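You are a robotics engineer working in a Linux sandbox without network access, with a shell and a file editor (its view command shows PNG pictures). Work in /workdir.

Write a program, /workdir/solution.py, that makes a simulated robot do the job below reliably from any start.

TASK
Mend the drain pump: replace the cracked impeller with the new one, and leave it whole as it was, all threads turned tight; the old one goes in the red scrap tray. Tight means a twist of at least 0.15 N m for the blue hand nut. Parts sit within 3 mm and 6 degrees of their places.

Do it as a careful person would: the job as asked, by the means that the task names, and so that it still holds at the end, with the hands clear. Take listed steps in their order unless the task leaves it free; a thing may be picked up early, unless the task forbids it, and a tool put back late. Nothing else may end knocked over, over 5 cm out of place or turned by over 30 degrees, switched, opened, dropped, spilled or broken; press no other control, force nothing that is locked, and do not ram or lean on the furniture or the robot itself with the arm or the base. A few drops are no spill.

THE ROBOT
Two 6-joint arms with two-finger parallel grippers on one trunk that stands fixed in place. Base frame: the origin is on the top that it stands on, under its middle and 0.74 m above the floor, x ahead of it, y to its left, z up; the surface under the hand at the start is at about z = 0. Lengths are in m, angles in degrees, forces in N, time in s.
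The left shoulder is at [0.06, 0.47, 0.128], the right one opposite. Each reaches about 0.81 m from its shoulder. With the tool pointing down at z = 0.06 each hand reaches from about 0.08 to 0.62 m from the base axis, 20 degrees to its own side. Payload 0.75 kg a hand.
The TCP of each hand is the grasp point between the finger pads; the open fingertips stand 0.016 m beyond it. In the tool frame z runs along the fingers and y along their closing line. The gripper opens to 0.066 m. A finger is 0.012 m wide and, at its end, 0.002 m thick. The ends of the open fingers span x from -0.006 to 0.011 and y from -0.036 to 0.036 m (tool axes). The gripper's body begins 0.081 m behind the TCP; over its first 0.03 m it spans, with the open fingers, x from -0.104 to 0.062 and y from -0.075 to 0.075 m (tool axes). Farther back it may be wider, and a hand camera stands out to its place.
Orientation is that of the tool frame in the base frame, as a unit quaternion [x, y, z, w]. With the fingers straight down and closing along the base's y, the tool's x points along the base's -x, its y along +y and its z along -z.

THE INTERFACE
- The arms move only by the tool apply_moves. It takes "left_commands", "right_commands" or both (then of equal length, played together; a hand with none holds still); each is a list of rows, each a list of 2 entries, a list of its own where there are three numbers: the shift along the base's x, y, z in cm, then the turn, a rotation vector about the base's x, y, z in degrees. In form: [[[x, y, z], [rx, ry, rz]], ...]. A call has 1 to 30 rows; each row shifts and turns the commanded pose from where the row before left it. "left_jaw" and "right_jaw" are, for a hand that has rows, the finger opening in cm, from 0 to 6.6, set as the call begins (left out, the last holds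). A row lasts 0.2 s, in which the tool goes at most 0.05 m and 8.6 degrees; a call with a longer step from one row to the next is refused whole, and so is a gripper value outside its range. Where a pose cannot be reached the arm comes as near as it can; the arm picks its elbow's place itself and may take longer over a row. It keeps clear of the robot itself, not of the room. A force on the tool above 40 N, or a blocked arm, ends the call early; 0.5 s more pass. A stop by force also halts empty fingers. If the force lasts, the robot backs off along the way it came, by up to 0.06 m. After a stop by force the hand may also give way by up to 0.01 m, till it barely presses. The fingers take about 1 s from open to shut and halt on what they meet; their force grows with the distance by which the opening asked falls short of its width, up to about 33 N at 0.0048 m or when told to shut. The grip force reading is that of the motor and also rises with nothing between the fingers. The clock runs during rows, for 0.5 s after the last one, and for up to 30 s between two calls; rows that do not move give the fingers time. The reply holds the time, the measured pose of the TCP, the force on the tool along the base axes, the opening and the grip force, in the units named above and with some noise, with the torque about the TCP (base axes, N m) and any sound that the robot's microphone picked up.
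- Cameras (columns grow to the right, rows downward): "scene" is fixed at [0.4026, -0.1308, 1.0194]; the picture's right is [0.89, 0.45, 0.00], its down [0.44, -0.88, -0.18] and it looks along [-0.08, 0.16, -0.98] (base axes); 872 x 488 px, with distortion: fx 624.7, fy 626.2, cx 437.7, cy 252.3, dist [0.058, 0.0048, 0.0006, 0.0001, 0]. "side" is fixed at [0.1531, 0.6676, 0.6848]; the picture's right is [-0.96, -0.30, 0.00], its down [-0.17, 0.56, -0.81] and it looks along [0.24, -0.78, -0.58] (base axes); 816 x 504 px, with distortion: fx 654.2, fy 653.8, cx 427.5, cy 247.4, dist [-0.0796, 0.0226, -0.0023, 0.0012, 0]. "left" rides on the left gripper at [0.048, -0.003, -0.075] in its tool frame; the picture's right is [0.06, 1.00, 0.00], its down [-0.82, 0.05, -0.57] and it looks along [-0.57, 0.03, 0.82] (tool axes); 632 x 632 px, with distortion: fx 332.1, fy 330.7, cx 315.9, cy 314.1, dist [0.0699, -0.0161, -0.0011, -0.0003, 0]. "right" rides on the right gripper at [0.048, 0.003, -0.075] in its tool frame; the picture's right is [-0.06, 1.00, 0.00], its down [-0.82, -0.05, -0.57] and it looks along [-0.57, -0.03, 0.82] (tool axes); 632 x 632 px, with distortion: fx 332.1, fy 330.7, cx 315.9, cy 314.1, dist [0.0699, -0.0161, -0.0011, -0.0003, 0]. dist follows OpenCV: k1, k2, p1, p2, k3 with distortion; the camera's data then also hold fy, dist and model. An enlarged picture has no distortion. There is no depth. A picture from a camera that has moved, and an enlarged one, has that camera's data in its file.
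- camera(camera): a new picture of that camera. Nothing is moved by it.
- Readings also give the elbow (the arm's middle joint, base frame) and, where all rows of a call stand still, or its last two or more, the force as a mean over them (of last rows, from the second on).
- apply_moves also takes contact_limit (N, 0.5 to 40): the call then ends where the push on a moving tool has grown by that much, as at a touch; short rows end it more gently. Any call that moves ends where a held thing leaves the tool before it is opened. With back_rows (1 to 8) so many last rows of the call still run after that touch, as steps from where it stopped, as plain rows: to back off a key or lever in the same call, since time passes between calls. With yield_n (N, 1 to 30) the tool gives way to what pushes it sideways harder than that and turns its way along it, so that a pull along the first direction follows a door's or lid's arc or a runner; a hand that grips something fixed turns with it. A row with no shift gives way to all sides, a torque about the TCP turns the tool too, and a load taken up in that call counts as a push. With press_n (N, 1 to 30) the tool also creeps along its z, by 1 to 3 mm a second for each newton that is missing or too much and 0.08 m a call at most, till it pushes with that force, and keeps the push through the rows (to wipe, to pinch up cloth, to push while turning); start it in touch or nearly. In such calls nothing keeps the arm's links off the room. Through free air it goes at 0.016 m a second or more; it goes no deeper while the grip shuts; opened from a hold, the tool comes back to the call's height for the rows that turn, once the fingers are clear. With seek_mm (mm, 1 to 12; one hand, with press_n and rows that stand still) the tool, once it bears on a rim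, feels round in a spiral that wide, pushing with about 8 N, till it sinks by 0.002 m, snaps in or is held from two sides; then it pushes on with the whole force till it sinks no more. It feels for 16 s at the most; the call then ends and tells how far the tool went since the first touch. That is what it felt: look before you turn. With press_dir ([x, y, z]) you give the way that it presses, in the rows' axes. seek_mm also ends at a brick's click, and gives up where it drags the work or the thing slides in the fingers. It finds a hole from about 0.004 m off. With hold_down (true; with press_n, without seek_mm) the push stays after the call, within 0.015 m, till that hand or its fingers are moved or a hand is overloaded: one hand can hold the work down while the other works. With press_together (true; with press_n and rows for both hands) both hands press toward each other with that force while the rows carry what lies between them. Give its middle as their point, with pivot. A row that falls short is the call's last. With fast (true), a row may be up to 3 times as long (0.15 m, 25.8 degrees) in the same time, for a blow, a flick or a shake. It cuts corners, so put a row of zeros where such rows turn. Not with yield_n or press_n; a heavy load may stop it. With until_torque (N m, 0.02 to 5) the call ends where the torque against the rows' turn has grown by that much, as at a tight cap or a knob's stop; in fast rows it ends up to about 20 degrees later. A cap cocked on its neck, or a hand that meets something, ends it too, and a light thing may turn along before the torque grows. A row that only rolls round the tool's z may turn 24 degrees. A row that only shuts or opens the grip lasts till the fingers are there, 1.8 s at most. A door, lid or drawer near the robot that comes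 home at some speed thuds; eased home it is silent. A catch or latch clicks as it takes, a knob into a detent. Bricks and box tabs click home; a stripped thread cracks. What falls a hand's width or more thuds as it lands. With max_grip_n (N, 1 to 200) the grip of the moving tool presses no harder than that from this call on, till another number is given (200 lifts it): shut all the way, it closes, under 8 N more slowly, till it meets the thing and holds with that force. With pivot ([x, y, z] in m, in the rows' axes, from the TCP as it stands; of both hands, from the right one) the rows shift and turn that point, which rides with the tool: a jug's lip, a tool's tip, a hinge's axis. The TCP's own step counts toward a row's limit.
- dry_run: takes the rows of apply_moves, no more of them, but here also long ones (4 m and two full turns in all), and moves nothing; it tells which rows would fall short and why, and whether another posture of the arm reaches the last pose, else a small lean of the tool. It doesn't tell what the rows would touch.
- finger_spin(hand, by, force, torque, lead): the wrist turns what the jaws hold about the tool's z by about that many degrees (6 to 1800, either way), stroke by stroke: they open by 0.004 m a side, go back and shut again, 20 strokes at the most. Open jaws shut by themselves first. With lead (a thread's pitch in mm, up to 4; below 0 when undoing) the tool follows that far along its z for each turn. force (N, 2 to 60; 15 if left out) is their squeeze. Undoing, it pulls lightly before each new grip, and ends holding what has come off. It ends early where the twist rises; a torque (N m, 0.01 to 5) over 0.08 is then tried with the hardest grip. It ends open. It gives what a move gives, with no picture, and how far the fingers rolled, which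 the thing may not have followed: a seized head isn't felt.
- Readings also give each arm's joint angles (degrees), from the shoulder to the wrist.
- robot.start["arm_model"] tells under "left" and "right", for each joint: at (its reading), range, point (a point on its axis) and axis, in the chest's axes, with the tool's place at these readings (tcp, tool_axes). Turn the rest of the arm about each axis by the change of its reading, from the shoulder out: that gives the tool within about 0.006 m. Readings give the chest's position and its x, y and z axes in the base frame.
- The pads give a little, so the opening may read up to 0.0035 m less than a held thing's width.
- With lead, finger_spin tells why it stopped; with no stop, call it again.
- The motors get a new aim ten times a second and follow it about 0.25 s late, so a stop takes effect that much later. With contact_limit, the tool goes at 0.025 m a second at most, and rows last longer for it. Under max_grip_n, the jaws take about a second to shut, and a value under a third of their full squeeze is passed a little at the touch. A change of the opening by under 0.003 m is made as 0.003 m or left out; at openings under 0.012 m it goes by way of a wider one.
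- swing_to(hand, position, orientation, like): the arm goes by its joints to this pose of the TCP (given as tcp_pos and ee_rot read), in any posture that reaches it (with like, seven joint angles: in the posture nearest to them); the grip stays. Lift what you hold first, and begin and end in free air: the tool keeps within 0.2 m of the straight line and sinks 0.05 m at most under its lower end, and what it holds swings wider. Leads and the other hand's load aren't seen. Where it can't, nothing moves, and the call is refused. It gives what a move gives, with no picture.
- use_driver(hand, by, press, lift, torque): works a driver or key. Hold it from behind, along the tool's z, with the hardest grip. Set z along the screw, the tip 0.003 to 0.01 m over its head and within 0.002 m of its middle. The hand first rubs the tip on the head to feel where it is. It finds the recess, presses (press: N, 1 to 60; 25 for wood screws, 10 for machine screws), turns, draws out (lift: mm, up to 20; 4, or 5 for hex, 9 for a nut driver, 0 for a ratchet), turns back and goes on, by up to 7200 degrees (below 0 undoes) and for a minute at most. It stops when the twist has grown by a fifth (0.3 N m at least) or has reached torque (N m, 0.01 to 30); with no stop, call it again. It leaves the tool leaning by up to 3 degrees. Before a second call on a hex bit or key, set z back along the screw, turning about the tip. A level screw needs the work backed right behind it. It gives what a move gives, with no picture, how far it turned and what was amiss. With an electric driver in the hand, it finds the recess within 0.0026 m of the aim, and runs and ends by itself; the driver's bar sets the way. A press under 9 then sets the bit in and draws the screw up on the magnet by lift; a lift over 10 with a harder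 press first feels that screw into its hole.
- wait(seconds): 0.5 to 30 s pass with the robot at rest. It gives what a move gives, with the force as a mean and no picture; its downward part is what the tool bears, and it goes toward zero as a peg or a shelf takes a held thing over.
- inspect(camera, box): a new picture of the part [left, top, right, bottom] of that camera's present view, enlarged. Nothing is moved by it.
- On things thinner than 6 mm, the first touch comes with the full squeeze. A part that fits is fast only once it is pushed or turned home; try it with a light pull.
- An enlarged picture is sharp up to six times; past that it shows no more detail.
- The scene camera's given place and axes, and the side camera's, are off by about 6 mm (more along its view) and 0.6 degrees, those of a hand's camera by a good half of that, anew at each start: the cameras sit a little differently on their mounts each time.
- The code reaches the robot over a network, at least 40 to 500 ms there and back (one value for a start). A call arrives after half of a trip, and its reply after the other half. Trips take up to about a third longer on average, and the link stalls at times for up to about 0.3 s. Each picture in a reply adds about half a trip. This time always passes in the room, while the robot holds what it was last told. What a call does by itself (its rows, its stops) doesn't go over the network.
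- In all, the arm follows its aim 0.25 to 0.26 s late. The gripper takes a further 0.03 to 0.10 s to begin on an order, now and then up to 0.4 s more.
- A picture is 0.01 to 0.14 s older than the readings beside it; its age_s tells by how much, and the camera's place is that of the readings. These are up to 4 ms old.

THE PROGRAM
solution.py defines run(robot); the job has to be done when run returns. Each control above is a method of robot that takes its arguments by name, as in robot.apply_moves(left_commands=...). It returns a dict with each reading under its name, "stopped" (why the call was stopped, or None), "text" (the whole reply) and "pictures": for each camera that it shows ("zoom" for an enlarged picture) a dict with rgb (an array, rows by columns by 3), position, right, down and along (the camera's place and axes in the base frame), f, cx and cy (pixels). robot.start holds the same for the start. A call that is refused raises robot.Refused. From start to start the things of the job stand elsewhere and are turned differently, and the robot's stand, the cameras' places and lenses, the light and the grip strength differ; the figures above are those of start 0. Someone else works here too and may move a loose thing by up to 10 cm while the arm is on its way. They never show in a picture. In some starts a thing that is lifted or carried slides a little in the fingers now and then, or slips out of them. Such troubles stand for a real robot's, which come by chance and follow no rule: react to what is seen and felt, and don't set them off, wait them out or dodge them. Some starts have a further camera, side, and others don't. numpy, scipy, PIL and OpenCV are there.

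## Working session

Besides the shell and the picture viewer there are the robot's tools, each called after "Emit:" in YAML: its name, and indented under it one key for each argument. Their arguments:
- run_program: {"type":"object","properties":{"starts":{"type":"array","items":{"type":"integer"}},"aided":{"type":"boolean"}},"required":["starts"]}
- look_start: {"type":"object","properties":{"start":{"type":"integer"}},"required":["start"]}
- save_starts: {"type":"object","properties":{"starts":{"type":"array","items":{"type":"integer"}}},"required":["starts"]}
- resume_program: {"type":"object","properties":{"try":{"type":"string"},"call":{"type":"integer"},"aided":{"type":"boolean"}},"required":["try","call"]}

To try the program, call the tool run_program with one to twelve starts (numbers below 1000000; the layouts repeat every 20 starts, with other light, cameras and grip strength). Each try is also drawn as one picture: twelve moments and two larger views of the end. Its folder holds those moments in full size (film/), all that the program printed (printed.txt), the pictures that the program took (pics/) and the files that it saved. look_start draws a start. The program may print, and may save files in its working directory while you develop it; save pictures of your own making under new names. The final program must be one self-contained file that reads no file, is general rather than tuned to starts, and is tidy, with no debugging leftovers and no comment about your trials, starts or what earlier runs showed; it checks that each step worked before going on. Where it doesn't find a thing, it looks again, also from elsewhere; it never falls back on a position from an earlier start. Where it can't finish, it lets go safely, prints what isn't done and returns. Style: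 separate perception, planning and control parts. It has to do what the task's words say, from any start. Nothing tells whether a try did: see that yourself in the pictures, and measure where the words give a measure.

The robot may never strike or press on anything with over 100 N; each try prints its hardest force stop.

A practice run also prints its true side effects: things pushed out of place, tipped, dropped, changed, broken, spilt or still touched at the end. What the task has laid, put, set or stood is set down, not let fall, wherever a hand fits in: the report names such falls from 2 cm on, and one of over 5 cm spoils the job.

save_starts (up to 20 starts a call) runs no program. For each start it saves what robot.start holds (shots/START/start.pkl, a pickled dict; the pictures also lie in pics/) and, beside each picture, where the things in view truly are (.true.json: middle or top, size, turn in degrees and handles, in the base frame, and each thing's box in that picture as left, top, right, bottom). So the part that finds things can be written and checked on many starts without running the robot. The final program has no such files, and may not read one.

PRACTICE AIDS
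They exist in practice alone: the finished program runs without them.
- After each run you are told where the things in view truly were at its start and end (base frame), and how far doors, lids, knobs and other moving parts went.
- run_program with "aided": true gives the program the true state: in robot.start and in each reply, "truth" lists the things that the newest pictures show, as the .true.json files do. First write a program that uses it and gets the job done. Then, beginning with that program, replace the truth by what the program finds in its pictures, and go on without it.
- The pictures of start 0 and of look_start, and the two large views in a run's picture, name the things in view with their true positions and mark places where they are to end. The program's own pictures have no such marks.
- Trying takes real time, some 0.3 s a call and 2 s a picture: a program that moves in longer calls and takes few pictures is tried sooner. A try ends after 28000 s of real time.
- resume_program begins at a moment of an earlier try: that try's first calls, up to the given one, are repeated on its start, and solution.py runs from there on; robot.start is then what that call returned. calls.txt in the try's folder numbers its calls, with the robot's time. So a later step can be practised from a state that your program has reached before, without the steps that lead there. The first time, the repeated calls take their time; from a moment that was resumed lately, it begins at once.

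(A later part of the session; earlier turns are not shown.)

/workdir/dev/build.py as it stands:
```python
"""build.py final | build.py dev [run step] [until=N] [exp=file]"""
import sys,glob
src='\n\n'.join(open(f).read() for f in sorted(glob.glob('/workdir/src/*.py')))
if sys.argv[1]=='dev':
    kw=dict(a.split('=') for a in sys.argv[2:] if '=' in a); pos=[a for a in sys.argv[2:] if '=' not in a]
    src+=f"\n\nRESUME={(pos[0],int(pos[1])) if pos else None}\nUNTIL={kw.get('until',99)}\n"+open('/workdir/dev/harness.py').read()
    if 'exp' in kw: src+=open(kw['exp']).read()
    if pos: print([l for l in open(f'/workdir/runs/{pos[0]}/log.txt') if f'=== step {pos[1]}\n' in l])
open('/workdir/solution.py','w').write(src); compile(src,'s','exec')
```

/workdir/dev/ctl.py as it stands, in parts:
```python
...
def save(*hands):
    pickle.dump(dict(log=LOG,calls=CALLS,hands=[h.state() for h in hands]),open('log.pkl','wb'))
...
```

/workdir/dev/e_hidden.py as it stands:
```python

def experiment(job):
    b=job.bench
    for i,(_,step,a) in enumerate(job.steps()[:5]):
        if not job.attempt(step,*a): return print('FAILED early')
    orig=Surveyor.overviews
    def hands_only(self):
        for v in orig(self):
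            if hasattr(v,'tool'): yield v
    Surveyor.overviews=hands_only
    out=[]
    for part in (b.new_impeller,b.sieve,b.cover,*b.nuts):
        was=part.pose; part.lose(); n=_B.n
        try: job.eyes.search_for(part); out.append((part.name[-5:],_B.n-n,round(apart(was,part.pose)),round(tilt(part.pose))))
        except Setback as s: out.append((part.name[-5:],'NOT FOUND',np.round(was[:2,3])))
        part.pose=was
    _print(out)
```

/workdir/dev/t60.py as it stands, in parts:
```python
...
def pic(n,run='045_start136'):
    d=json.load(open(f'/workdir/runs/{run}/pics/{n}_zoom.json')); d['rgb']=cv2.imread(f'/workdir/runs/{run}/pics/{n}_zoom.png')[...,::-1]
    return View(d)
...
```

Emit:
run_program:
  starts: [63,65,74,68]
  aided: true

```text
start 63: the program ran to its end; ended at 378 s after 261 calls; force stops 0; side effects: none; picture: runs/048_start63/film.png
truly, at the start (base frame, m): new impeller middle [0.179, 0.104, 0.014], turned 162.0 degrees; fluff sieve middle [0.28, 0.1, 0.103], turned -90.0 degrees; pump cover middle [0.28, 0.1, 0.121], turned -90.0 degrees; blue hand nut middle [0.28, 0.166, 0.113], turned -90.0 degrees; blue hand nut middle [0.28, 0.034, 0.113], turned -90.0 degrees; red scrap tray top [0.232, -0.122, 0.003], turned 74.0 degrees; leaflet middle [0.611, 0.158, 0.133], turned -102.0 degrees; red scrap tray middle [0.232, -0.122, 0.018], turned 74.0 degrees
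truly, at the end (base frame, m): new impeller middle [0.179, 0.104, 0.014], turned 162.0 degrees; fluff sieve middle [0.383, 0.38, 0.015], turned -91.0 degrees; pump cover middle [0.103, 0.196, 0.027], turned -91.0 degrees; blue hand nut middle [0.302, 0.299, 0.013], turned -164.0 degrees; blue hand nut middle [0.403, 0.259, 0.013], turned -21.0 degrees; cracked impeller middle [0.28, 0.1, 0.092], turned -90.0 degrees; red scrap tray top [0.232, -0.122, 0.003], turned 74.0 degrees; leaflet middle [0.611, 0.158, 0.133], turned -102.0 degrees
261   File "solution.py", line 1956, in run
  File "solution.py", line 1984, in experiment
  File "solution.py", line 1538, in search_for
 merate(self.overviews(near=part.lost_at)):
                                     ~~~~~~~~~~~~~~^^^^^^^^^^^^^^^^^^^
TypeError: exper

start 65: the program ran to its end; ended at 423 s after 292 calls; force stops 0; side effects: none; picture: runs/048_start65/film.png
truly, at the start (base frame, m): new impeller middle [0.169, -0.043, 0.014], turned -121.0 degrees; fluff sieve middle [0.28, 0.1, 0.103], turned -90.0 degrees; pump cover middle [0.28, 0.1, 0.121], turned -90.0 degrees; blue hand nut middle [0.28, 0.166, 0.113], turned -90.0 degrees; blue hand nut middle [0.28, 0.034, 0.113], turned -90.0 degrees; red scrap tray top [0.28, -0.24, 0.003], turned -90.0 degrees; red scrap tray middle [0.28, -0.24, 0.018], turned -90.0 degrees; leaflet middle [0.571, 0.014, 0.133], turned -95.0 degrees
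truly, at the end (base frame, m): new impeller middle [0.169, -0.043, 0.014], turned -121.0 degrees; fluff sieve middle [0.262, 0.282, 0.015], turned -90.0 degrees; pump cover middle [0.441, 0.402, 0.027], turned -90.0 degrees; blue hand nut middle [0.361, 0.282, 0.013], turned -152.0 degrees; blue hand nut middle [0.102, 0.181, 0.013], turned -51.0 degrees; cracked impeller middle [0.28, 0.1, 0.092], turned -90.0 degrees; red scrap tray top [0.28, -0.24, 0.003], turned -90.0 degrees; red scrap tray middle [0.28, -0.24, 0.018], turned -90.0 degrees; leaflet middle [0.571, 0.014, 0.133], turned -95.0 degrees
292   File "solution.py", line 1956, in run
  File "solution.py", line 1984, in experiment
  File "solution.py", line 1538, in search_for
 merate(self.overviews(near=part.lost_at)):
                                     ~~~~~~~~~~~~~~^^^^^^^^^^^^^^^^^^^
TypeError: exper

start 74: the program ran to its end; ended at 417 s after 286 calls; force stops 0; side effects: none; picture: runs/048_start74/film.png
truly, at the start (base frame, m): new impeller middle [0.152, -0.047, 0.014], turned -173.0 degrees; fluff sieve middle [0.18, 0.1, 0.103], turned -90.0 degrees; pump cover middle [0.18, 0.1, 0.121], turned -90.0 degrees; blue hand nut middle [0.18, 0.166, 0.113], turned -90.0 degrees; blue hand nut middle [0.18, 0.034, 0.113], turned -90.0 degrees; red scrap tray top [0.18, -0.24, 0.003], turned -90.0 degrees; leaflet middle [0.512, 0.081, 0.133], turned -78.0 degrees; red scrap tray middle [0.18, -0.24, 0.018], turned -90.0 degrees
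truly, at the end (base frame, m): new impeller middle [0.152, -0.047, 0.014], turned -173.0 degrees; fluff sieve middle [0.441, 0.401, 0.015], turned -90.0 degrees; pump cover middle [0.34, 0.399, 0.027], turned -90.0 degrees; blue hand nut middle [0.277, 0.276, 0.013], turned -155.0 degrees; blue hand nut middle [0.298, 0.176, 0.013], turned -14.0 degrees; cracked impeller middle [0.18, 0.1, 0.092], turned -90.0 degrees; red scrap tray top [0.18, -0.24, 0.003], turned -90.0 degrees; leaflet middle [0.512, 0.081, 0.133], turned -78.0 degrees; red scrap tray middle [0.18, -0.24, 0.018], turned -90.0 degrees
286   File "solution.py", line 1956, in run
  File "solution.py", line 1984, in experiment
  File "solution.py", line 1538, in search_for
 merate(self.overviews(near=part.lost_at)):
                                     ~~~~~~~~~~~~~~^^^^^^^^^^^^^^^^^^^
TypeError: exper

start 68: the program ran to its end; ended at 464 s after 321 calls; force stops 0; side effects: none; picture: runs/048_start68/film.png
truly, at the start (base frame, m): new impeller middle [0.1, 0.106, 0.014], turned -21.0 degrees; fluff sieve middle [0.23, 0.1, 0.103], turned -90.0 degrees; pump cover middle [0.23, 0.1, 0.121], turned -90.0 degrees; blue hand nut middle [0.23, 0.166, 0.113], turned -90.0 degrees; blue hand nut middle [0.23, 0.034, 0.113], turned -90.0 degrees; red scrap tray top [0.23, -0.24, 0.003], turned -90.0 degrees; leaflet middle [0.48, 0.2, 0.133], turned -104.0 degrees; red scrap tray middle [0.23, -0.24, 0.018], turned -90.0 degrees
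truly, at the end (base frame, m): new impeller middle [0.1, 0.106, 0.014], turned -21.0 degrees; fluff sieve middle [0.105, 0.197, 0.015], turned -91.0 degrees; pump cover middle [0.16, -0.061, 0.027], turned -89.0 degrees; blue hand nut middle [0.284, 0.296, 0.013], turned -135.0 degrees; blue hand nut middle [0.32, 0.381, 0.013], turned -16.0 degrees; cracked impeller middle [0.23, 0.1, 0.092], turned -90.0 degrees; red scrap tray top [0.23, -0.24, 0.003], turned -90.0 degrees; leaflet middle [0.48, 0.2, 0.133], turned -104.0 degrees; red scrap tray middle [0.23, -0.24, 0.018], turned -90.0 degrees
265 Setback: the right hand was held up (stopped in row 4 (right hand): the held thing left the tool; the commanded pose is now the me
321   File "solution.py", line 1956, in run
  File "solution.py", line 1984, in experiment
  File "solution.py", line 1538, in search_for
 merate(self.overviews(near=part.lost_at)):
                                     ~~~~~~~~~~~~~~^^^^^^^^^^^^^^^^^^^
TypeError: exper
```

```bash
cd /workdir; sed -i 's/def hands_only(self):/def hands_only(self,near=None):/; s/for v in orig(self):/for v in orig(self,near):/; s/was=part.pose; part.lose(); n=_B.n/was=part.pose; part.lose(); n=_B.n; part.lost_at=shift(*100*turn(z=n*77.0)[:3,0])@was/' dev/e_hidden.py; python3 dev/build.py dev exp=dev/e_hidden.py
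```

```text
(no output)
```

Emit:
run_program:
  starts: [63,65,74]
  aided: true

```text
start 63: the program ran to its end; ended at 452 s after 310 calls; force stops 0; side effects: none; picture: runs/049_start63/film.png
truly, at the start (base frame, m): new impeller middle [0.179, 0.104, 0.014], turned 162.0 degrees; fluff sieve middle [0.28, 0.1, 0.103], turned -90.0 degrees; pump cover middle [0.28, 0.1, 0.121], turned -90.0 degrees; blue hand nut middle [0.28, 0.166, 0.113], turned -90.0 degrees; blue hand nut middle [0.28, 0.034, 0.113], turned -90.0 degrees; red scrap tray top [0.232, -0.122, 0.003], turned 74.0 degrees; leaflet middle [0.611, 0.158, 0.133], turned -102.0 degrees; red scrap tray middle [0.232, -0.122, 0.018], turned 74.0 degrees
truly, at the end (base frame, m): new impeller middle [0.179, 0.104, 0.014], turned 162.0 degrees; fluff sieve middle [0.383, 0.38, 0.015], turned -91.0 degrees; pump cover middle [0.102, 0.199, 0.027], turned -91.0 degrees; blue hand nut middle [0.303, 0.298, 0.013], turned -161.0 degrees; blue hand nut middle [0.401, 0.26, 0.013], turned -17.0 degrees; cracked impeller middle [0.28, 0.1, 0.092], turned -90.0 degrees; red scrap tray top [0.232, -0.122, 0.003], turned 74.0 degrees; leaflet middle [0.611, 0.158, 0.133], turned -102.0 degrees; red scrap tray middle [0.232, -0.122, 0.018], turned 74.0 degrees
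[('eller', 10, 1, 0), ('sieve', 10, 2, 0), ('cover', 10, 1, 0), ('d nut', 10, 3, 0), ('d nut', 10, 1, 0)]

start 65: the program ran to its end; ended at 487 s after 321 calls; force stops 0; side effects: none; picture: runs/049_start65/film.png
truly, at the start (base frame, m): new impeller middle [0.169, -0.043, 0.014], turned -121.0 degrees; fluff sieve middle [0.28, 0.1, 0.103], turned -90.0 degrees; pump cover middle [0.28, 0.1, 0.121], turned -90.0 degrees; blue hand nut middle [0.28, 0.166, 0.113], turned -90.0 degrees; blue hand nut middle [0.28, 0.034, 0.113], turned -90.0 degrees; red scrap tray top [0.28, -0.24, 0.003], turned -90.0 degrees; red scrap tray middle [0.28, -0.24, 0.018], turned -90.0 degrees; leaflet middle [0.571, 0.014, 0.133], turned -95.0 degrees
truly, at the end (base frame, m): new impeller middle [0.169, -0.043, 0.014], turned -121.0 degrees; fluff sieve middle [0.101, 0.079, 0.015], turned -90.0 degrees; pump cover middle [0.374, 0.474, 0.027], turned -92.0 degrees; blue hand nut middle [0.361, 0.281, 0.013], turned -153.0 degrees; blue hand nut middle [0.102, 0.182, 0.013], turned -16.0 degrees; cracked impeller middle [0.28, 0.1, 0.092], turned -90.0 degrees; red scrap tray top [0.28, -0.24, 0.003], turned -90.0 degrees; red scrap tray middle [0.28, -0.24, 0.018], turned -90.0 degrees
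[('eller', 10, 0, 0), ('sieve', 12, 0, 0), ('cover', 10, 99, 0), ('d nut', 10, 1, 0), ('d nut', 10, 1, 0)]

start 74: the program ran to its end; ended at 493 s after 339 calls; force stops 0; side effects: none; picture: runs/049_start74/film.png
truly, at the start (base frame, m): new impeller middle [0.152, -0.047, 0.014], turned -173.0 degrees; fluff sieve middle [0.18, 0.1, 0.103], turned -90.0 degrees; pump cover middle [0.18, 0.1, 0.121], turned -90.0 degrees; blue hand nut middle [0.18, 0.166, 0.113], turned -90.0 degrees; blue hand nut middle [0.18, 0.034, 0.113], turned -90.0 degrees; red scrap tray top [0.18, -0.24, 0.003], turned -90.0 degrees; leaflet middle [0.512, 0.081, 0.133], turned -78.0 degrees; red scrap tray middle [0.18, -0.24, 0.018], turned -90.0 degrees
truly, at the end (base frame, m): new impeller middle [0.152, -0.047, 0.014], turned -173.0 degrees; fluff sieve middle [0.34, 0.093, 0.015], turned -90.0 degrees; pump cover middle [0.342, 0.398, 0.027], turned -90.0 degrees; blue hand nut middle [0.276, 0.276, 0.013], turned -152.0 degrees; blue hand nut middle [0.297, 0.178, 0.013], turned -14.0 degrees; cracked impeller middle [0.18, 0.1, 0.092], turned -90.0 degrees; red scrap tray top [0.18, -0.24, 0.003], turned -90.0 degrees; leaflet middle [0.512, 0.081, 0.133], turned -78.0 degrees; red scrap tray middle [0.18, -0.24, 0.018], turned -90.0 degrees
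[('eller', 10, 0, 0), ('sieve', 10, 1, 0), ('cover', 10, 0, 0), ('d nut', 10, 0, 0), ('d nut', 10, 1, 0)]
```

```bash
cd /workdir; grep "COVER" runs/049_start65/log.txt | tail -13 | sort -t= -k2 -r | head -2 | cut -c1-130; python3 dev/build.py final; awk 'length>120' solution.py | wc -l; rm -rf dev/src_050; cp -r src dev/src_050; cp solution.py dev/sol_050.py
```

```text
 222  340.2     search#23 COVER 1 q=0.90 n=433 d [0.  0.1 0. ] [-0.1  0.  -0. ] at [-0.2  0.1 53.6]
 301  452.9     search#40 COVER 1 q=0.86 n=385 d [0.6 5.6 6.4] [-0.  -0.5 -1.7] at [374.6 471.6   1.4]
0
```

Emit:
run_program:
  starts: [142,143,144,145,146,147,148,149,152,154,156,157]

```text
start 142: the program ran to its end; ended at 888 s after 670 calls; force stops 0; side effects: none; picture: runs/050_start142/film.png
truly, at the start (base frame, m): new impeller middle [0.097, -0.111, 0.014], turned 160.0 degrees; fluff sieve middle [0.28, 0.05, 0.103], turned -90.0 degrees; pump cover middle [0.28, 0.05, 0.121], turned -90.0 degrees; blue hand nut middle [0.28, 0.116, 0.113], turned -90.0 degrees; blue hand nut middle [0.28, -0.016, 0.113], turned -90.0 degrees; red scrap tray top [0.28, -0.29, 0.003], turned -90.0 degrees; red scrap tray middle [0.28, -0.29, 0.018], turned -90.0 degrees; leaflet middle [0.66, 0.093, 0.133], turned -88.0 degrees
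truly, at the end (base frame, m): new impeller middle [0.28, 0.05, 0.092], turned -151.0 degrees; fluff sieve middle [0.279, 0.05, 0.103], turned -90.0 degrees; pump cover middle [0.28, 0.05, 0.121], turned -90.0 degrees; blue hand nut middle [0.28, 0.116, 0.113], turned 137.0 degrees; blue hand nut middle [0.28, -0.016, 0.113], turned -135.0 degrees; cracked impeller middle [0.284, -0.292, 0.018], turned -118.0 degrees; red scrap tray top [0.28, -0.29, 0.003], turned -90.0 degrees; red scrap tray middle [0.28, -0.29, 0.018], turned -90.0 degrees
Setback: the new impeller isn't where it was.
The pump is mended.

start 143: the program ran to its end; ended at 1192 s after 689 calls; force stops 0; side effects: none; picture: runs/050_start143/film.png
truly, at the start (base frame, m): new impeller middle [0.179, 0.103, 0.014], turned 162.0 degrees; fluff sieve middle [0.28, 0.1, 0.103], turned -90.0 degrees; pump cover middle [0.28, 0.1, 0.121], turned -90.0 degrees; blue hand nut middle [0.28, 0.166, 0.113], turned -90.0 degrees; blue hand nut middle [0.28, 0.034, 0.113], turned -90.0 degrees; red scrap tray top [0.232, -0.122, 0.003], turned 74.0 degrees; red scrap tray middle [0.232, -0.122, 0.018], turned 74.0 degrees; leaflet middle [0.611, 0.158, 0.133], turned -102.0 degrees
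truly, at the end (base frame, m): new impeller middle [0.28, 0.099, 0.092], turned 150.0 degrees; fluff sieve middle [0.28, 0.1, 0.103], turned -90.0 degrees; pump cover middle [0.28, 0.101, 0.121], turned -90.0 degrees; blue hand nut middle [0.28, 0.166, 0.113], turned -128.0 degrees; blue hand nut middle [0.28, 0.034, 0.113], turned 16.0 degrees; cracked impeller middle [0.23, -0.123, 0.018], turned -166.0 degrees; red scrap tray top [0.232, -0.122, 0.003], turned 74.0 degrees
The pump is mended.

start 144: the program ran to its end; ended at 1184 s after 656 calls; force stops 0; side effects: none; picture: runs/050_start144/film.png
truly, at the start (base frame, m): new impeller middle [0.406, -0.033, 0.014], turned -80.0 degrees; fluff sieve middle [0.33, 0.05, 0.103], turned -90.0 degrees; pump cover middle [0.33, 0.05, 0.121], turned -90.0 degrees; blue hand nut middle [0.33, 0.116, 0.113], turned -90.0 degrees; blue hand nut middle [0.33, -0.016, 0.113], turned -90.0 degrees; red scrap tray top [0.261, -0.156, 0.003], turned 116.0 degrees; red scrap tray middle [0.261, -0.156, 0.018], turned 116.0 degrees; leaflet middle [0.604, 0.085, 0.133], turned -87.0 degrees
truly, at the end (base frame, m): new impeller middle [0.33, 0.051, 0.092], turned -152.0 degrees; fluff sieve middle [0.33, 0.049, 0.104], turned -71.0 degrees; pump cover middle [0.33, 0.05, 0.121], turned -90.0 degrees; blue hand nut middle [0.33, 0.116, 0.113], turned -129.0 degrees; blue hand nut middle [0.33, -0.016, 0.113], turned -179.0 degrees; cracked impeller middle [0.263, -0.155, 0.018], turned -124.0 degrees; red scrap tray top [0.261, -0.156, 0.003], turned 116.0 degrees; red scrap tray middle [0.261, -0.156, 0.018], turned 116.0 degrees
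Setback: the left hand was held up (stopped in row 4 (left hand): the held thing left the tool; the commanded pose is now the measured one).
The pump is mended.

start 145: the program ran to its end; ended at 970 s after 676 calls; force stops 0; side effects: none; picture: runs/050_start145/film.png
truly, at the start (base frame, m): new impeller middle [0.169, -0.043, 0.014], turned -121.0 degrees; fluff sieve middle [0.28, 0.1, 0.103], turned -90.0 degrees; pump cover middle [0.28, 0.1, 0.121], turned -90.0 degrees; blue hand nut middle [0.28, 0.166, 0.113], turned -90.0 degrees; blue hand nut middle [0.28, 0.034, 0.113], turned -90.0 degrees; red scrap tray top [0.28, -0.24, 0.003], turned -90.0 degrees; red scrap tray middle [0.28, -0.24, 0.018], turned -90.0 degrees; leaflet middle [0.571, 0.014, 0.133], turned -95.0 degrees
truly, at the end (base frame, m): new impeller middle [0.28, 0.1, 0.092], turned -88.0 degrees; fluff sieve middle [0.28, 0.099, 0.103], turned -90.0 degrees; pump cover middle [0.28, 0.099, 0.121], turned -90.0 degrees; blue hand nut middle [0.28, 0.166, 0.113], turned -119.0 degrees; blue hand nut middle [0.28, 0.034, 0.113], turned 15.0 degrees; cracked impeller middle [0.275, -0.24, 0.018], turned -152.0 degrees; red scrap tray top [0.28, -0.24, 0.003], turned -90.0 degrees; red scrap tray middle [0.28, -0.24, 0.018], turned -90.0 degrees
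The pump is mended.

start 146: the program ran to its end; ended at 971 s after 673 calls; force stops 0; side effects: none; picture: runs/050_start146/film.png
truly, at the start (base frame, m): new impeller middle [0.237, -0.052, 0.014], turned 159.0 degrees; fluff sieve middle [0.33, 0.0, 0.103], turned -90.0 degrees; pump cover middle [0.33, 0.0, 0.121], turned -90.0 degrees; blue hand nut middle [0.33, 0.066, 0.113], turned -90.0 degrees; blue hand nut middle [0.33, -0.066, 0.113], turned -90.0 degrees; red scrap tray top [0.439, -0.184, 0.003], turned -97.0 degrees; red scrap tray middle [0.439, -0.184, 0.018], turned -97.0 degrees; leaflet middle [0.677, 0.112, 0.133], turned -88.0 degrees
truly, at the end (base frame, m): new impeller middle [0.33, 0.001, 0.092], turned 150.0 degrees; fluff sieve middle [0.33, -0.001, 0.103], turned -90.0 degrees; pump cover middle [0.331, 0.001, 0.121], turned -90.0 degrees; blue hand nut middle [0.33, 0.066, 0.113], turned -108.0 degrees; blue hand nut middle [0.33, -0.066, 0.113], turned -124.0 degrees; cracked impeller middle [0.441, -0.184, 0.018], turned -97.0 degrees; red scrap tray top [0.439, -0.184, 0.003], turned -97.0 degrees; red scrap tray middle [0.439, -0.184, 0.018], turned -97.0 degrees
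The pump is mended.

start 147: the program ran to its end; ended at 985 s after 727 calls; force stops 0; side effects: none; picture: runs/050_start147/film.png
truly, at the start (base frame, m): new impeller middle [0.409, 0.072, 0.014], turned -115.0 degrees; fluff sieve middle [0.28, 0.1, 0.103], turned -90.0 degrees; pump cover middle [0.28, 0.1, 0.121], turned -90.0 degrees; blue hand nut middle [0.28, 0.166, 0.113], turned -90.0 degrees; blue hand nut middle [0.28, 0.034, 0.113], turned -90.0 degrees; red scrap tray top [0.28, -0.24, 0.003], turned -90.0 degrees; red scrap tray middle [0.28, -0.24, 0.018], turned -90.0 degrees; leaflet middle [0.596, 0.177, 0.133], turned -95.0 degrees
truly, at the end (base frame, m): new impeller middle [0.28, 0.099, 0.092], turned 90.0 degrees; fluff sieve middle [0.279, 0.099, 0.103], turned -91.0 degrees; pump cover middle [0.281, 0.1, 0.121], turned -90.0 degrees; blue hand nut middle [0.28, 0.166, 0.113], turned -101.0 degrees; blue hand nut middle [0.28, 0.034, 0.113], turned 18.0 degrees; cracked impeller middle [0.288, -0.242, 0.018], turned -152.0 degrees; red scrap tray top [0.28, -0.24, 0.003], turned -90.0 degrees; red scrap tray middle [0.28, -0.24, 0.018], turned -90.0 degrees
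The pump is mended.

start 148: the program ran to its end; ended at 1195 s after 786 calls; force stops 0; side effects: none; picture: runs/050_start148/film.png
truly, at the start (base frame, m): new impeller middle [0.1, 0.106, 0.014], turned -21.0 degrees; fluff sieve middle [0.23, 0.1, 0.103], turned -90.0 degrees; pump cover middle [0.23, 0.1, 0.121], turned -90.0 degrees; blue hand nut middle [0.23, 0.166, 0.113], turned -90.0 degrees; blue hand nut middle [0.23, 0.034, 0.113], turned -90.0 degrees; red scrap tray top [0.23, -0.24, 0.003], turned -90.0 degrees; leaflet middle [0.48, 0.2, 0.133], turned -104.0 degrees; red scrap tray middle [0.23, -0.24, 0.018], turned -90.0 degrees
truly, at the end (base frame, m): new impeller middle [0.23, 0.099, 0.092], turned -30.0 degrees; fluff sieve middle [0.23, 0.101, 0.103], turned -89.0 degrees; pump cover middle [0.231, 0.099, 0.121], turned -90.0 degrees; blue hand nut middle [0.23, 0.166, 0.113], turned -112.0 degrees; blue hand nut middle [0.23, 0.034, 0.113], turned 44.0 degrees; cracked impeller middle [0.233, -0.247, 0.018], turned -151.0 degrees; red scrap tray top [0.23, -0.24, 0.003], turned -90.0 degrees; red scrap tray middle [0.23, -0.24, 0.018], turned -90.0 degrees; leaflet middle [0.48, 0.2, 0.133], turned -104.0 degrees
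The pump is mended.

start 149: the program ran to its end; ended at 830 s after 647 calls; force stops 0; side effects: none; picture: runs/050_start149/film.png
truly, at the start (base frame, m): new impeller middle [0.292, -0.039, 0.014], turned -57.0 degrees; fluff sieve middle [0.28, 0.1, 0.103], turned -90.0 degrees; pump cover middle [0.28, 0.1, 0.121], turned -90.0 degrees; blue hand nut middle [0.28, 0.166, 0.113], turned -90.0 degrees; blue hand nut middle [0.28, 0.034, 0.113], turned -90.0 degrees; red scrap tray top [0.28, -0.24, 0.003], turned -90.0 degrees; red scrap tray middle [0.28, -0.24, 0.018], turned -90.0 degrees; leaflet middle [0.607, 0.159, 0.133], turned -101.0 degrees
truly, at the end (base frame, m): new impeller middle [0.281, 0.1, 0.092], turned -90.0 degrees; fluff sieve middle [0.28, 0.099, 0.103], turned -90.0 degrees; pump cover middle [0.28, 0.099, 0.121], turned -90.0 degrees; blue hand nut middle [0.28, 0.166, 0.113], turned -122.0 degrees; blue hand nut middle [0.28, 0.034, 0.113], turned 17.0 degrees; cracked impeller middle [0.281, -0.247, 0.018], turned -151.0 degrees; red scrap tray top [0.28, -0.24, 0.003], turned -90.0 degrees; red scrap tray middle [0.28, -0.24, 0.018], turned -90.0 degrees
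The pump is mended.

start 152: the program ran to its end; ended at 1019 s after 652 calls; force stops 0; side effects: none; picture: runs/050_start152/film.png
truly, at the start (base frame, m): new impeller middle [0.127, 0.081, 0.014], turned 35.0 degrees; fluff sieve middle [0.28, 0.1, 0.103], turned -90.0 degrees; pump cover middle [0.28, 0.1, 0.121], turned -90.0 degrees; blue hand nut middle [0.28, 0.166, 0.113], turned -90.0 degrees; blue hand nut middle [0.28, 0.034, 0.113], turned -90.0 degrees; red scrap tray top [0.28, -0.24, 0.003], turned -90.0 degrees; red scrap tray middle [0.28, -0.24, 0.018], turned -90.0 degrees; leaflet middle [0.526, 0.021, 0.133], turned -108.0 degrees
truly, at the end (base frame, m): new impeller middle [0.28, 0.099, 0.092], turned 28.0 degrees; fluff sieve middle [0.281, 0.1, 0.103], turned -90.0 degrees; pump cover middle [0.281, 0.099, 0.121], turned -90.0 degrees; blue hand nut middle [0.28, 0.166, 0.113], turned -126.0 degrees; blue hand nut middle [0.28, 0.034, 0.113], turned -11.0 degrees; cracked impeller middle [0.281, -0.242, 0.018], turned -153.0 degrees; red scrap tray top [0.28, -0.24, 0.003], turned -90.0 degrees; red scrap tray middle [0.28, -0.24, 0.018], turned -90.0 degrees
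The pump is mended.

start 154: the program ran to its end; ended at 915 s after 675 calls; force stops 0; side effects: none; picture: runs/050_start154/film.png
truly, at the start (base frame, m): new impeller middle [0.152, -0.047, 0.014], turned -173.0 degrees; fluff sieve middle [0.18, 0.1, 0.103], turned -90.0 degrees; pump cover middle [0.18, 0.1, 0.121], turned -90.0 degrees; blue hand nut middle [0.18, 0.166, 0.113], turned -90.0 degrees; blue hand nut middle [0.18, 0.034, 0.113], turned -90.0 degrees; red scrap tray top [0.18, -0.24, 0.003], turned -90.0 degrees; leaflet middle [0.512, 0.081, 0.133], turned -78.0 degrees; red scrap tray middle [0.18, -0.24, 0.018], turned -90.0 degrees
truly, at the end (base frame, m): new impeller middle [0.181, 0.1, 0.092], turned 150.0 degrees; fluff sieve middle [0.18, 0.1, 0.103], turned -90.0 degrees; pump cover middle [0.181, 0.099, 0.121], turned -90.0 degrees; blue hand nut middle [0.18, 0.166, 0.113], turned -102.0 degrees; blue hand nut middle [0.18, 0.034, 0.113], turned -1.0 degrees; cracked impeller middle [0.186, -0.239, 0.018], turned -148.0 degrees; red scrap tray top [0.18, -0.24, 0.003], turned -90.0 degrees; red scrap tray middle [0.18, -0.24, 0.018], turned -90.0 degrees
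The pump is mended.

start 156: the program ran to its end; ended at 938 s after 648 calls; force stops 0; side effects: none; picture: runs/050_start156/film.png
truly, at the start (base frame, m): new impeller middle [0.301, -0.085, 0.014], turned 68.0 degrees; fluff sieve middle [0.28, 0.05, 0.103], turned -90.0 degrees; pump cover middle [0.28, 0.05, 0.121], turned -90.0 degrees; blue hand nut middle [0.28, 0.116, 0.113], turned -90.0 degrees; blue hand nut middle [0.28, -0.016, 0.113], turned -90.0 degrees; red scrap tray top [0.331, -0.247, 0.003], turned 138.0 degrees; red scrap tray middle [0.331, -0.247, 0.018], turned 138.0 degrees; leaflet middle [0.57, 0.105, 0.133], turned -86.0 degrees
truly, at the end (base frame, m): new impeller middle [0.28, 0.051, 0.092], turned 30.0 degrees; fluff sieve middle [0.28, 0.05, 0.103], turned -90.0 degrees; pump cover middle [0.281, 0.049, 0.121], turned -90.0 degrees; blue hand nut middle [0.28, 0.116, 0.113], turned -127.0 degrees; blue hand nut middle [0.28, -0.016, 0.113], turned -111.0 degrees; cracked impeller middle [0.329, -0.254, 0.018], turned -129.0 degrees; red scrap tray top [0.331, -0.247, 0.003], turned 138.0 degrees; red scrap tray middle [0.331, -0.247, 0.018], turned 138.0 degrees
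The pump is mended.

start 157: the program ran to its end; ended at 1239 s after 673 calls; force stops 0; side effects: none; picture: runs/050_start157/film.png
truly, at the start (base frame, m): new impeller middle [0.305, -0.084, 0.014], turned -148.0 degrees; fluff sieve middle [0.23, 0.1, 0.103], turned -90.0 degrees; pump cover middle [0.23, 0.1, 0.121], turned -90.0 degrees; blue hand nut middle [0.23, 0.166, 0.113], turned -90.0 degrees; blue hand nut middle [0.23, 0.034, 0.113], turned -90.0 degrees; red scrap tray top [0.23, -0.24, 0.003], turned -90.0 degrees; red scrap tray middle [0.23, -0.24, 0.018], turned -90.0 degrees; leaflet middle [0.549, 0.016, 0.133], turned -72.0 degrees
truly, at the end (base frame, m): new impeller middle [0.231, 0.1, 0.092], turned -90.0 degrees; fluff sieve middle [0.229, 0.101, 0.103], turned -90.0 degrees; pump cover middle [0.23, 0.099, 0.121], turned -90.0 degrees; blue hand nut middle [0.23, 0.166, 0.113], turned -94.0 degrees; blue hand nut middle [0.23, 0.034, 0.113], turned 16.0 degrees; cracked impeller middle [0.235, -0.239, 0.018], turned -148.0 degrees; red scrap tray top [0.23, -0.24, 0.003], turned -90.0 degrees; red scrap tray middle [0.23, -0.24, 0.018], turned -90.0 degrees
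The pump is mended.
```

```bash
cd /workdir; cmp solution.py dev/sol_050.py && cmp solution.py runs/050_start144/solution.py && echo "solution.py is the tested build"; grep -n "swing_to" runs/050_start144/calls.txt | cut -c1-60; ls runs/050_start144/pics | grep png | tr '\n' ' ' | sed 's/_zoom.png//g'
```

```text
solution.py is the tested build
9:9 13.9 s swing_to
10:10 15.1 s swing_to
267:267 473.2 s swing_to
548:548 954.0 s swing_to
656:656 1183.7 s swing_to
000_left.png 000_right.png 000_scene.png 000_side.png 001 002 006 010 013 015 019 023 024 025 026 030 034 038 039 040 045 050 124 128 140 144 145 146 151 154 230 234 246 250 251 252 256 259 268 271 283 286 287 288 292 295 301 310 311 312 313 317 320 323 324 325 329 333 340 353 356 366 370 371 372 376 379 386 390 396 406 410 417 421 431 434 437 442 446 450 454 459 463 467 478 482 486 492 496 499 506 512 520 524 528 531 600 608 612 616 619 621 628 632 637 640 713 
```

View /workdir/runs/050_start144/film.png

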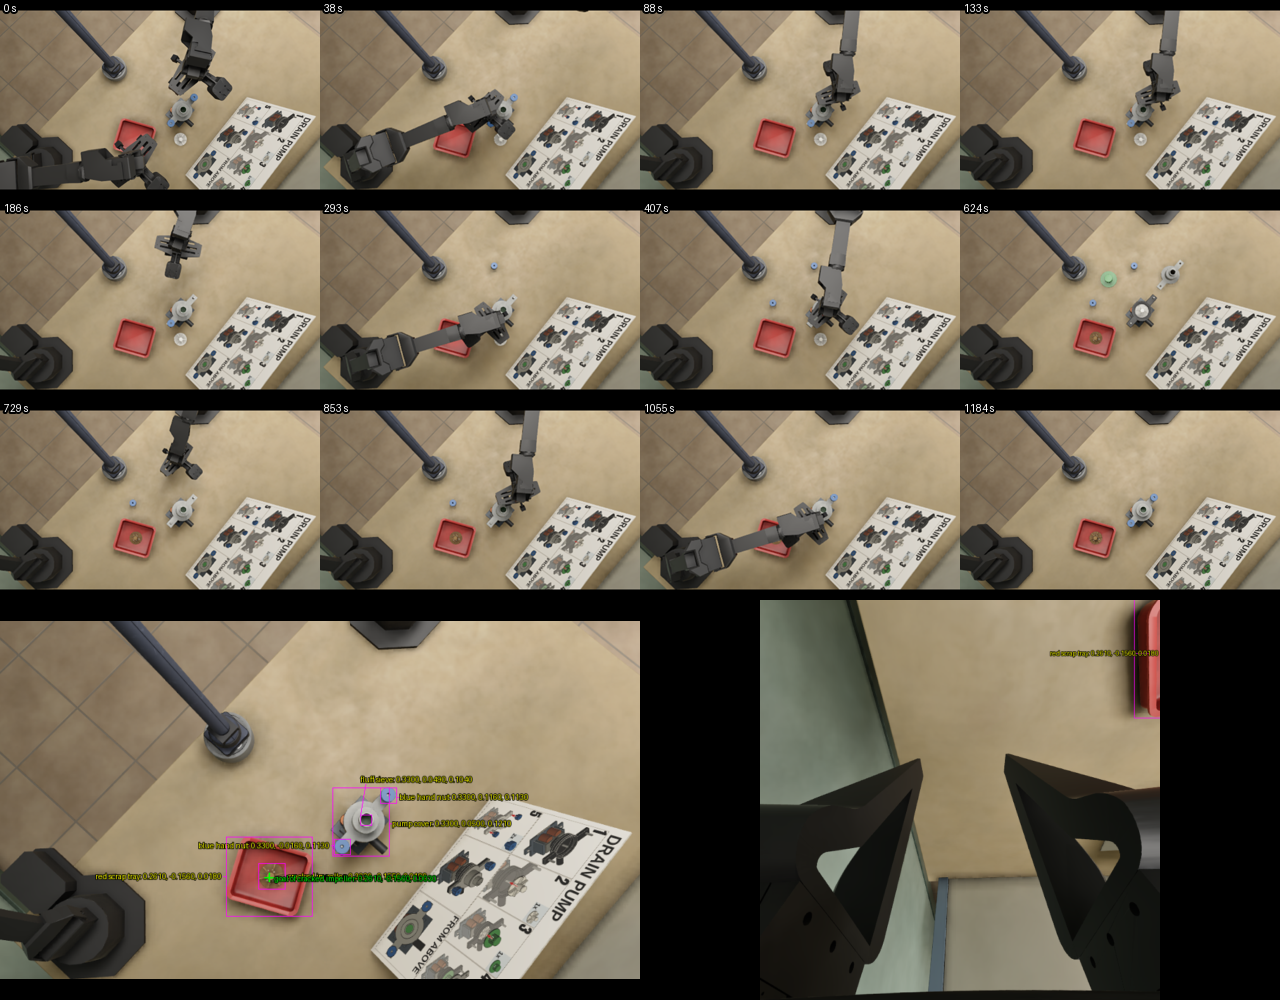

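```bash
cd /workdir; cat > dev/pm.py <<'E'
"""pm.py run cols size n n ... : montage of a run's own pictures"""
import sys
from PIL import Image, ImageDraw
run,cols,W=sys.argv[1],int(sys.argv[2]),int(sys.argv[3]); ns=sys.argv[4:]
m=Image.new('RGB',(cols*W,-(-len(ns)//cols)*W))
for i,n in enumerate(ns):
    r=run
    if ':' in n: r,n=n.split(':')
    im=Image.open(f'/workdir/runs/{r}/pics/{int(n):03d}_zoom.png').convert('RGB'); im.thumbnail((W,W)); ImageDraw.Draw(im).text((4,4),f'{r[-3:]} {n}',fill='yellow')
    m.paste(im,(i%cols*W,i//cols*W))
m.save('/workdir/v/m.png')
E
python3 dev/pm.py 050_start144 4 320 292 295 301 310 320 323 431 434 437 442 446 450
```

```text
(no output)
```

View /workdir/v/m.png

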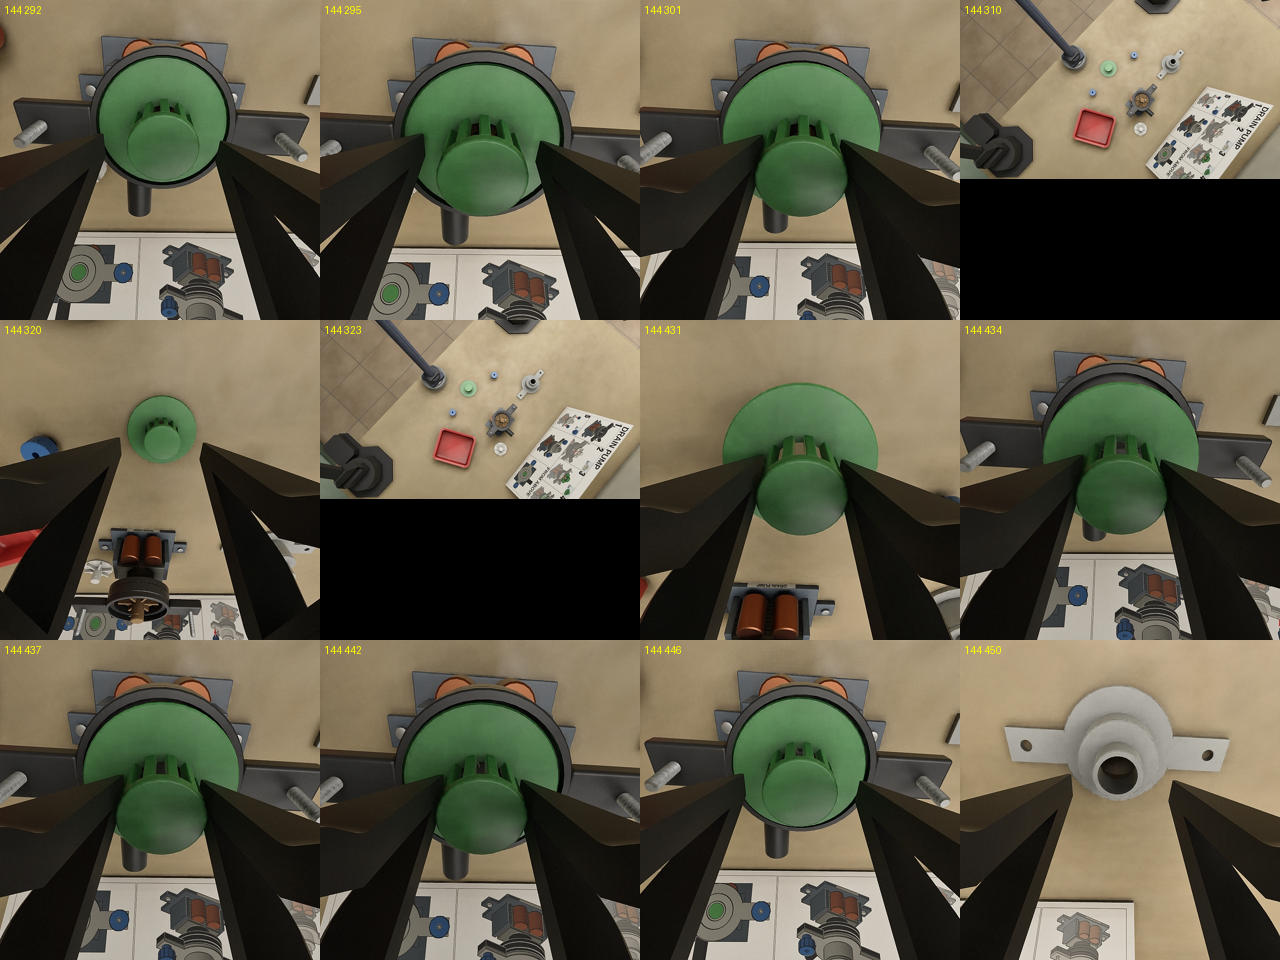

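```bash
cd /workdir; for k in 148 147 149; do echo "== $k"; awk '/inspect/{if($1-p>16)printf "%d-%d(%d) ",p,$1,$1-p; p=$1; n++} END{print "pics",n}' runs/050_start$k/calls.txt; done; ls runs/050_start148/pics | grep png | tr '\n' ' ' | sed 's/_zoom.png//g'
```

```text
== 148
36-94(58) 121-176(55) 558-642(84) 708-783(75) pics 114
== 147
37-93(56) 121-180(59) 522-590(68) 642-724(82) pics 106
== 149
40-92(52) 118-178(60) 470-534(64) 573-644(71) pics 100
000_left.png 000_right.png 000_scene.png 000_side.png 001 002 006 010 013 014 018 022 023 024 025 029 033 034 035 040 044 116 120 133 137 138 139 143 147 209 212 224 227 228 229 234 238 247 250 266 272 276 281 290 293 309 312 313 314 318 323 330 333 344 348 349 350 354 358 371 374 385 389 390 391 395 399 403 406 408 410 418 432 436 441 446 453 456 463 467 473 480 484 490 493 502 505 519 526 530 536 539 544 550 560 564 568 572 581 585 590 596 600 604 609 697 704 710 716 719 724 732 739 751 755 759 764 842 
```

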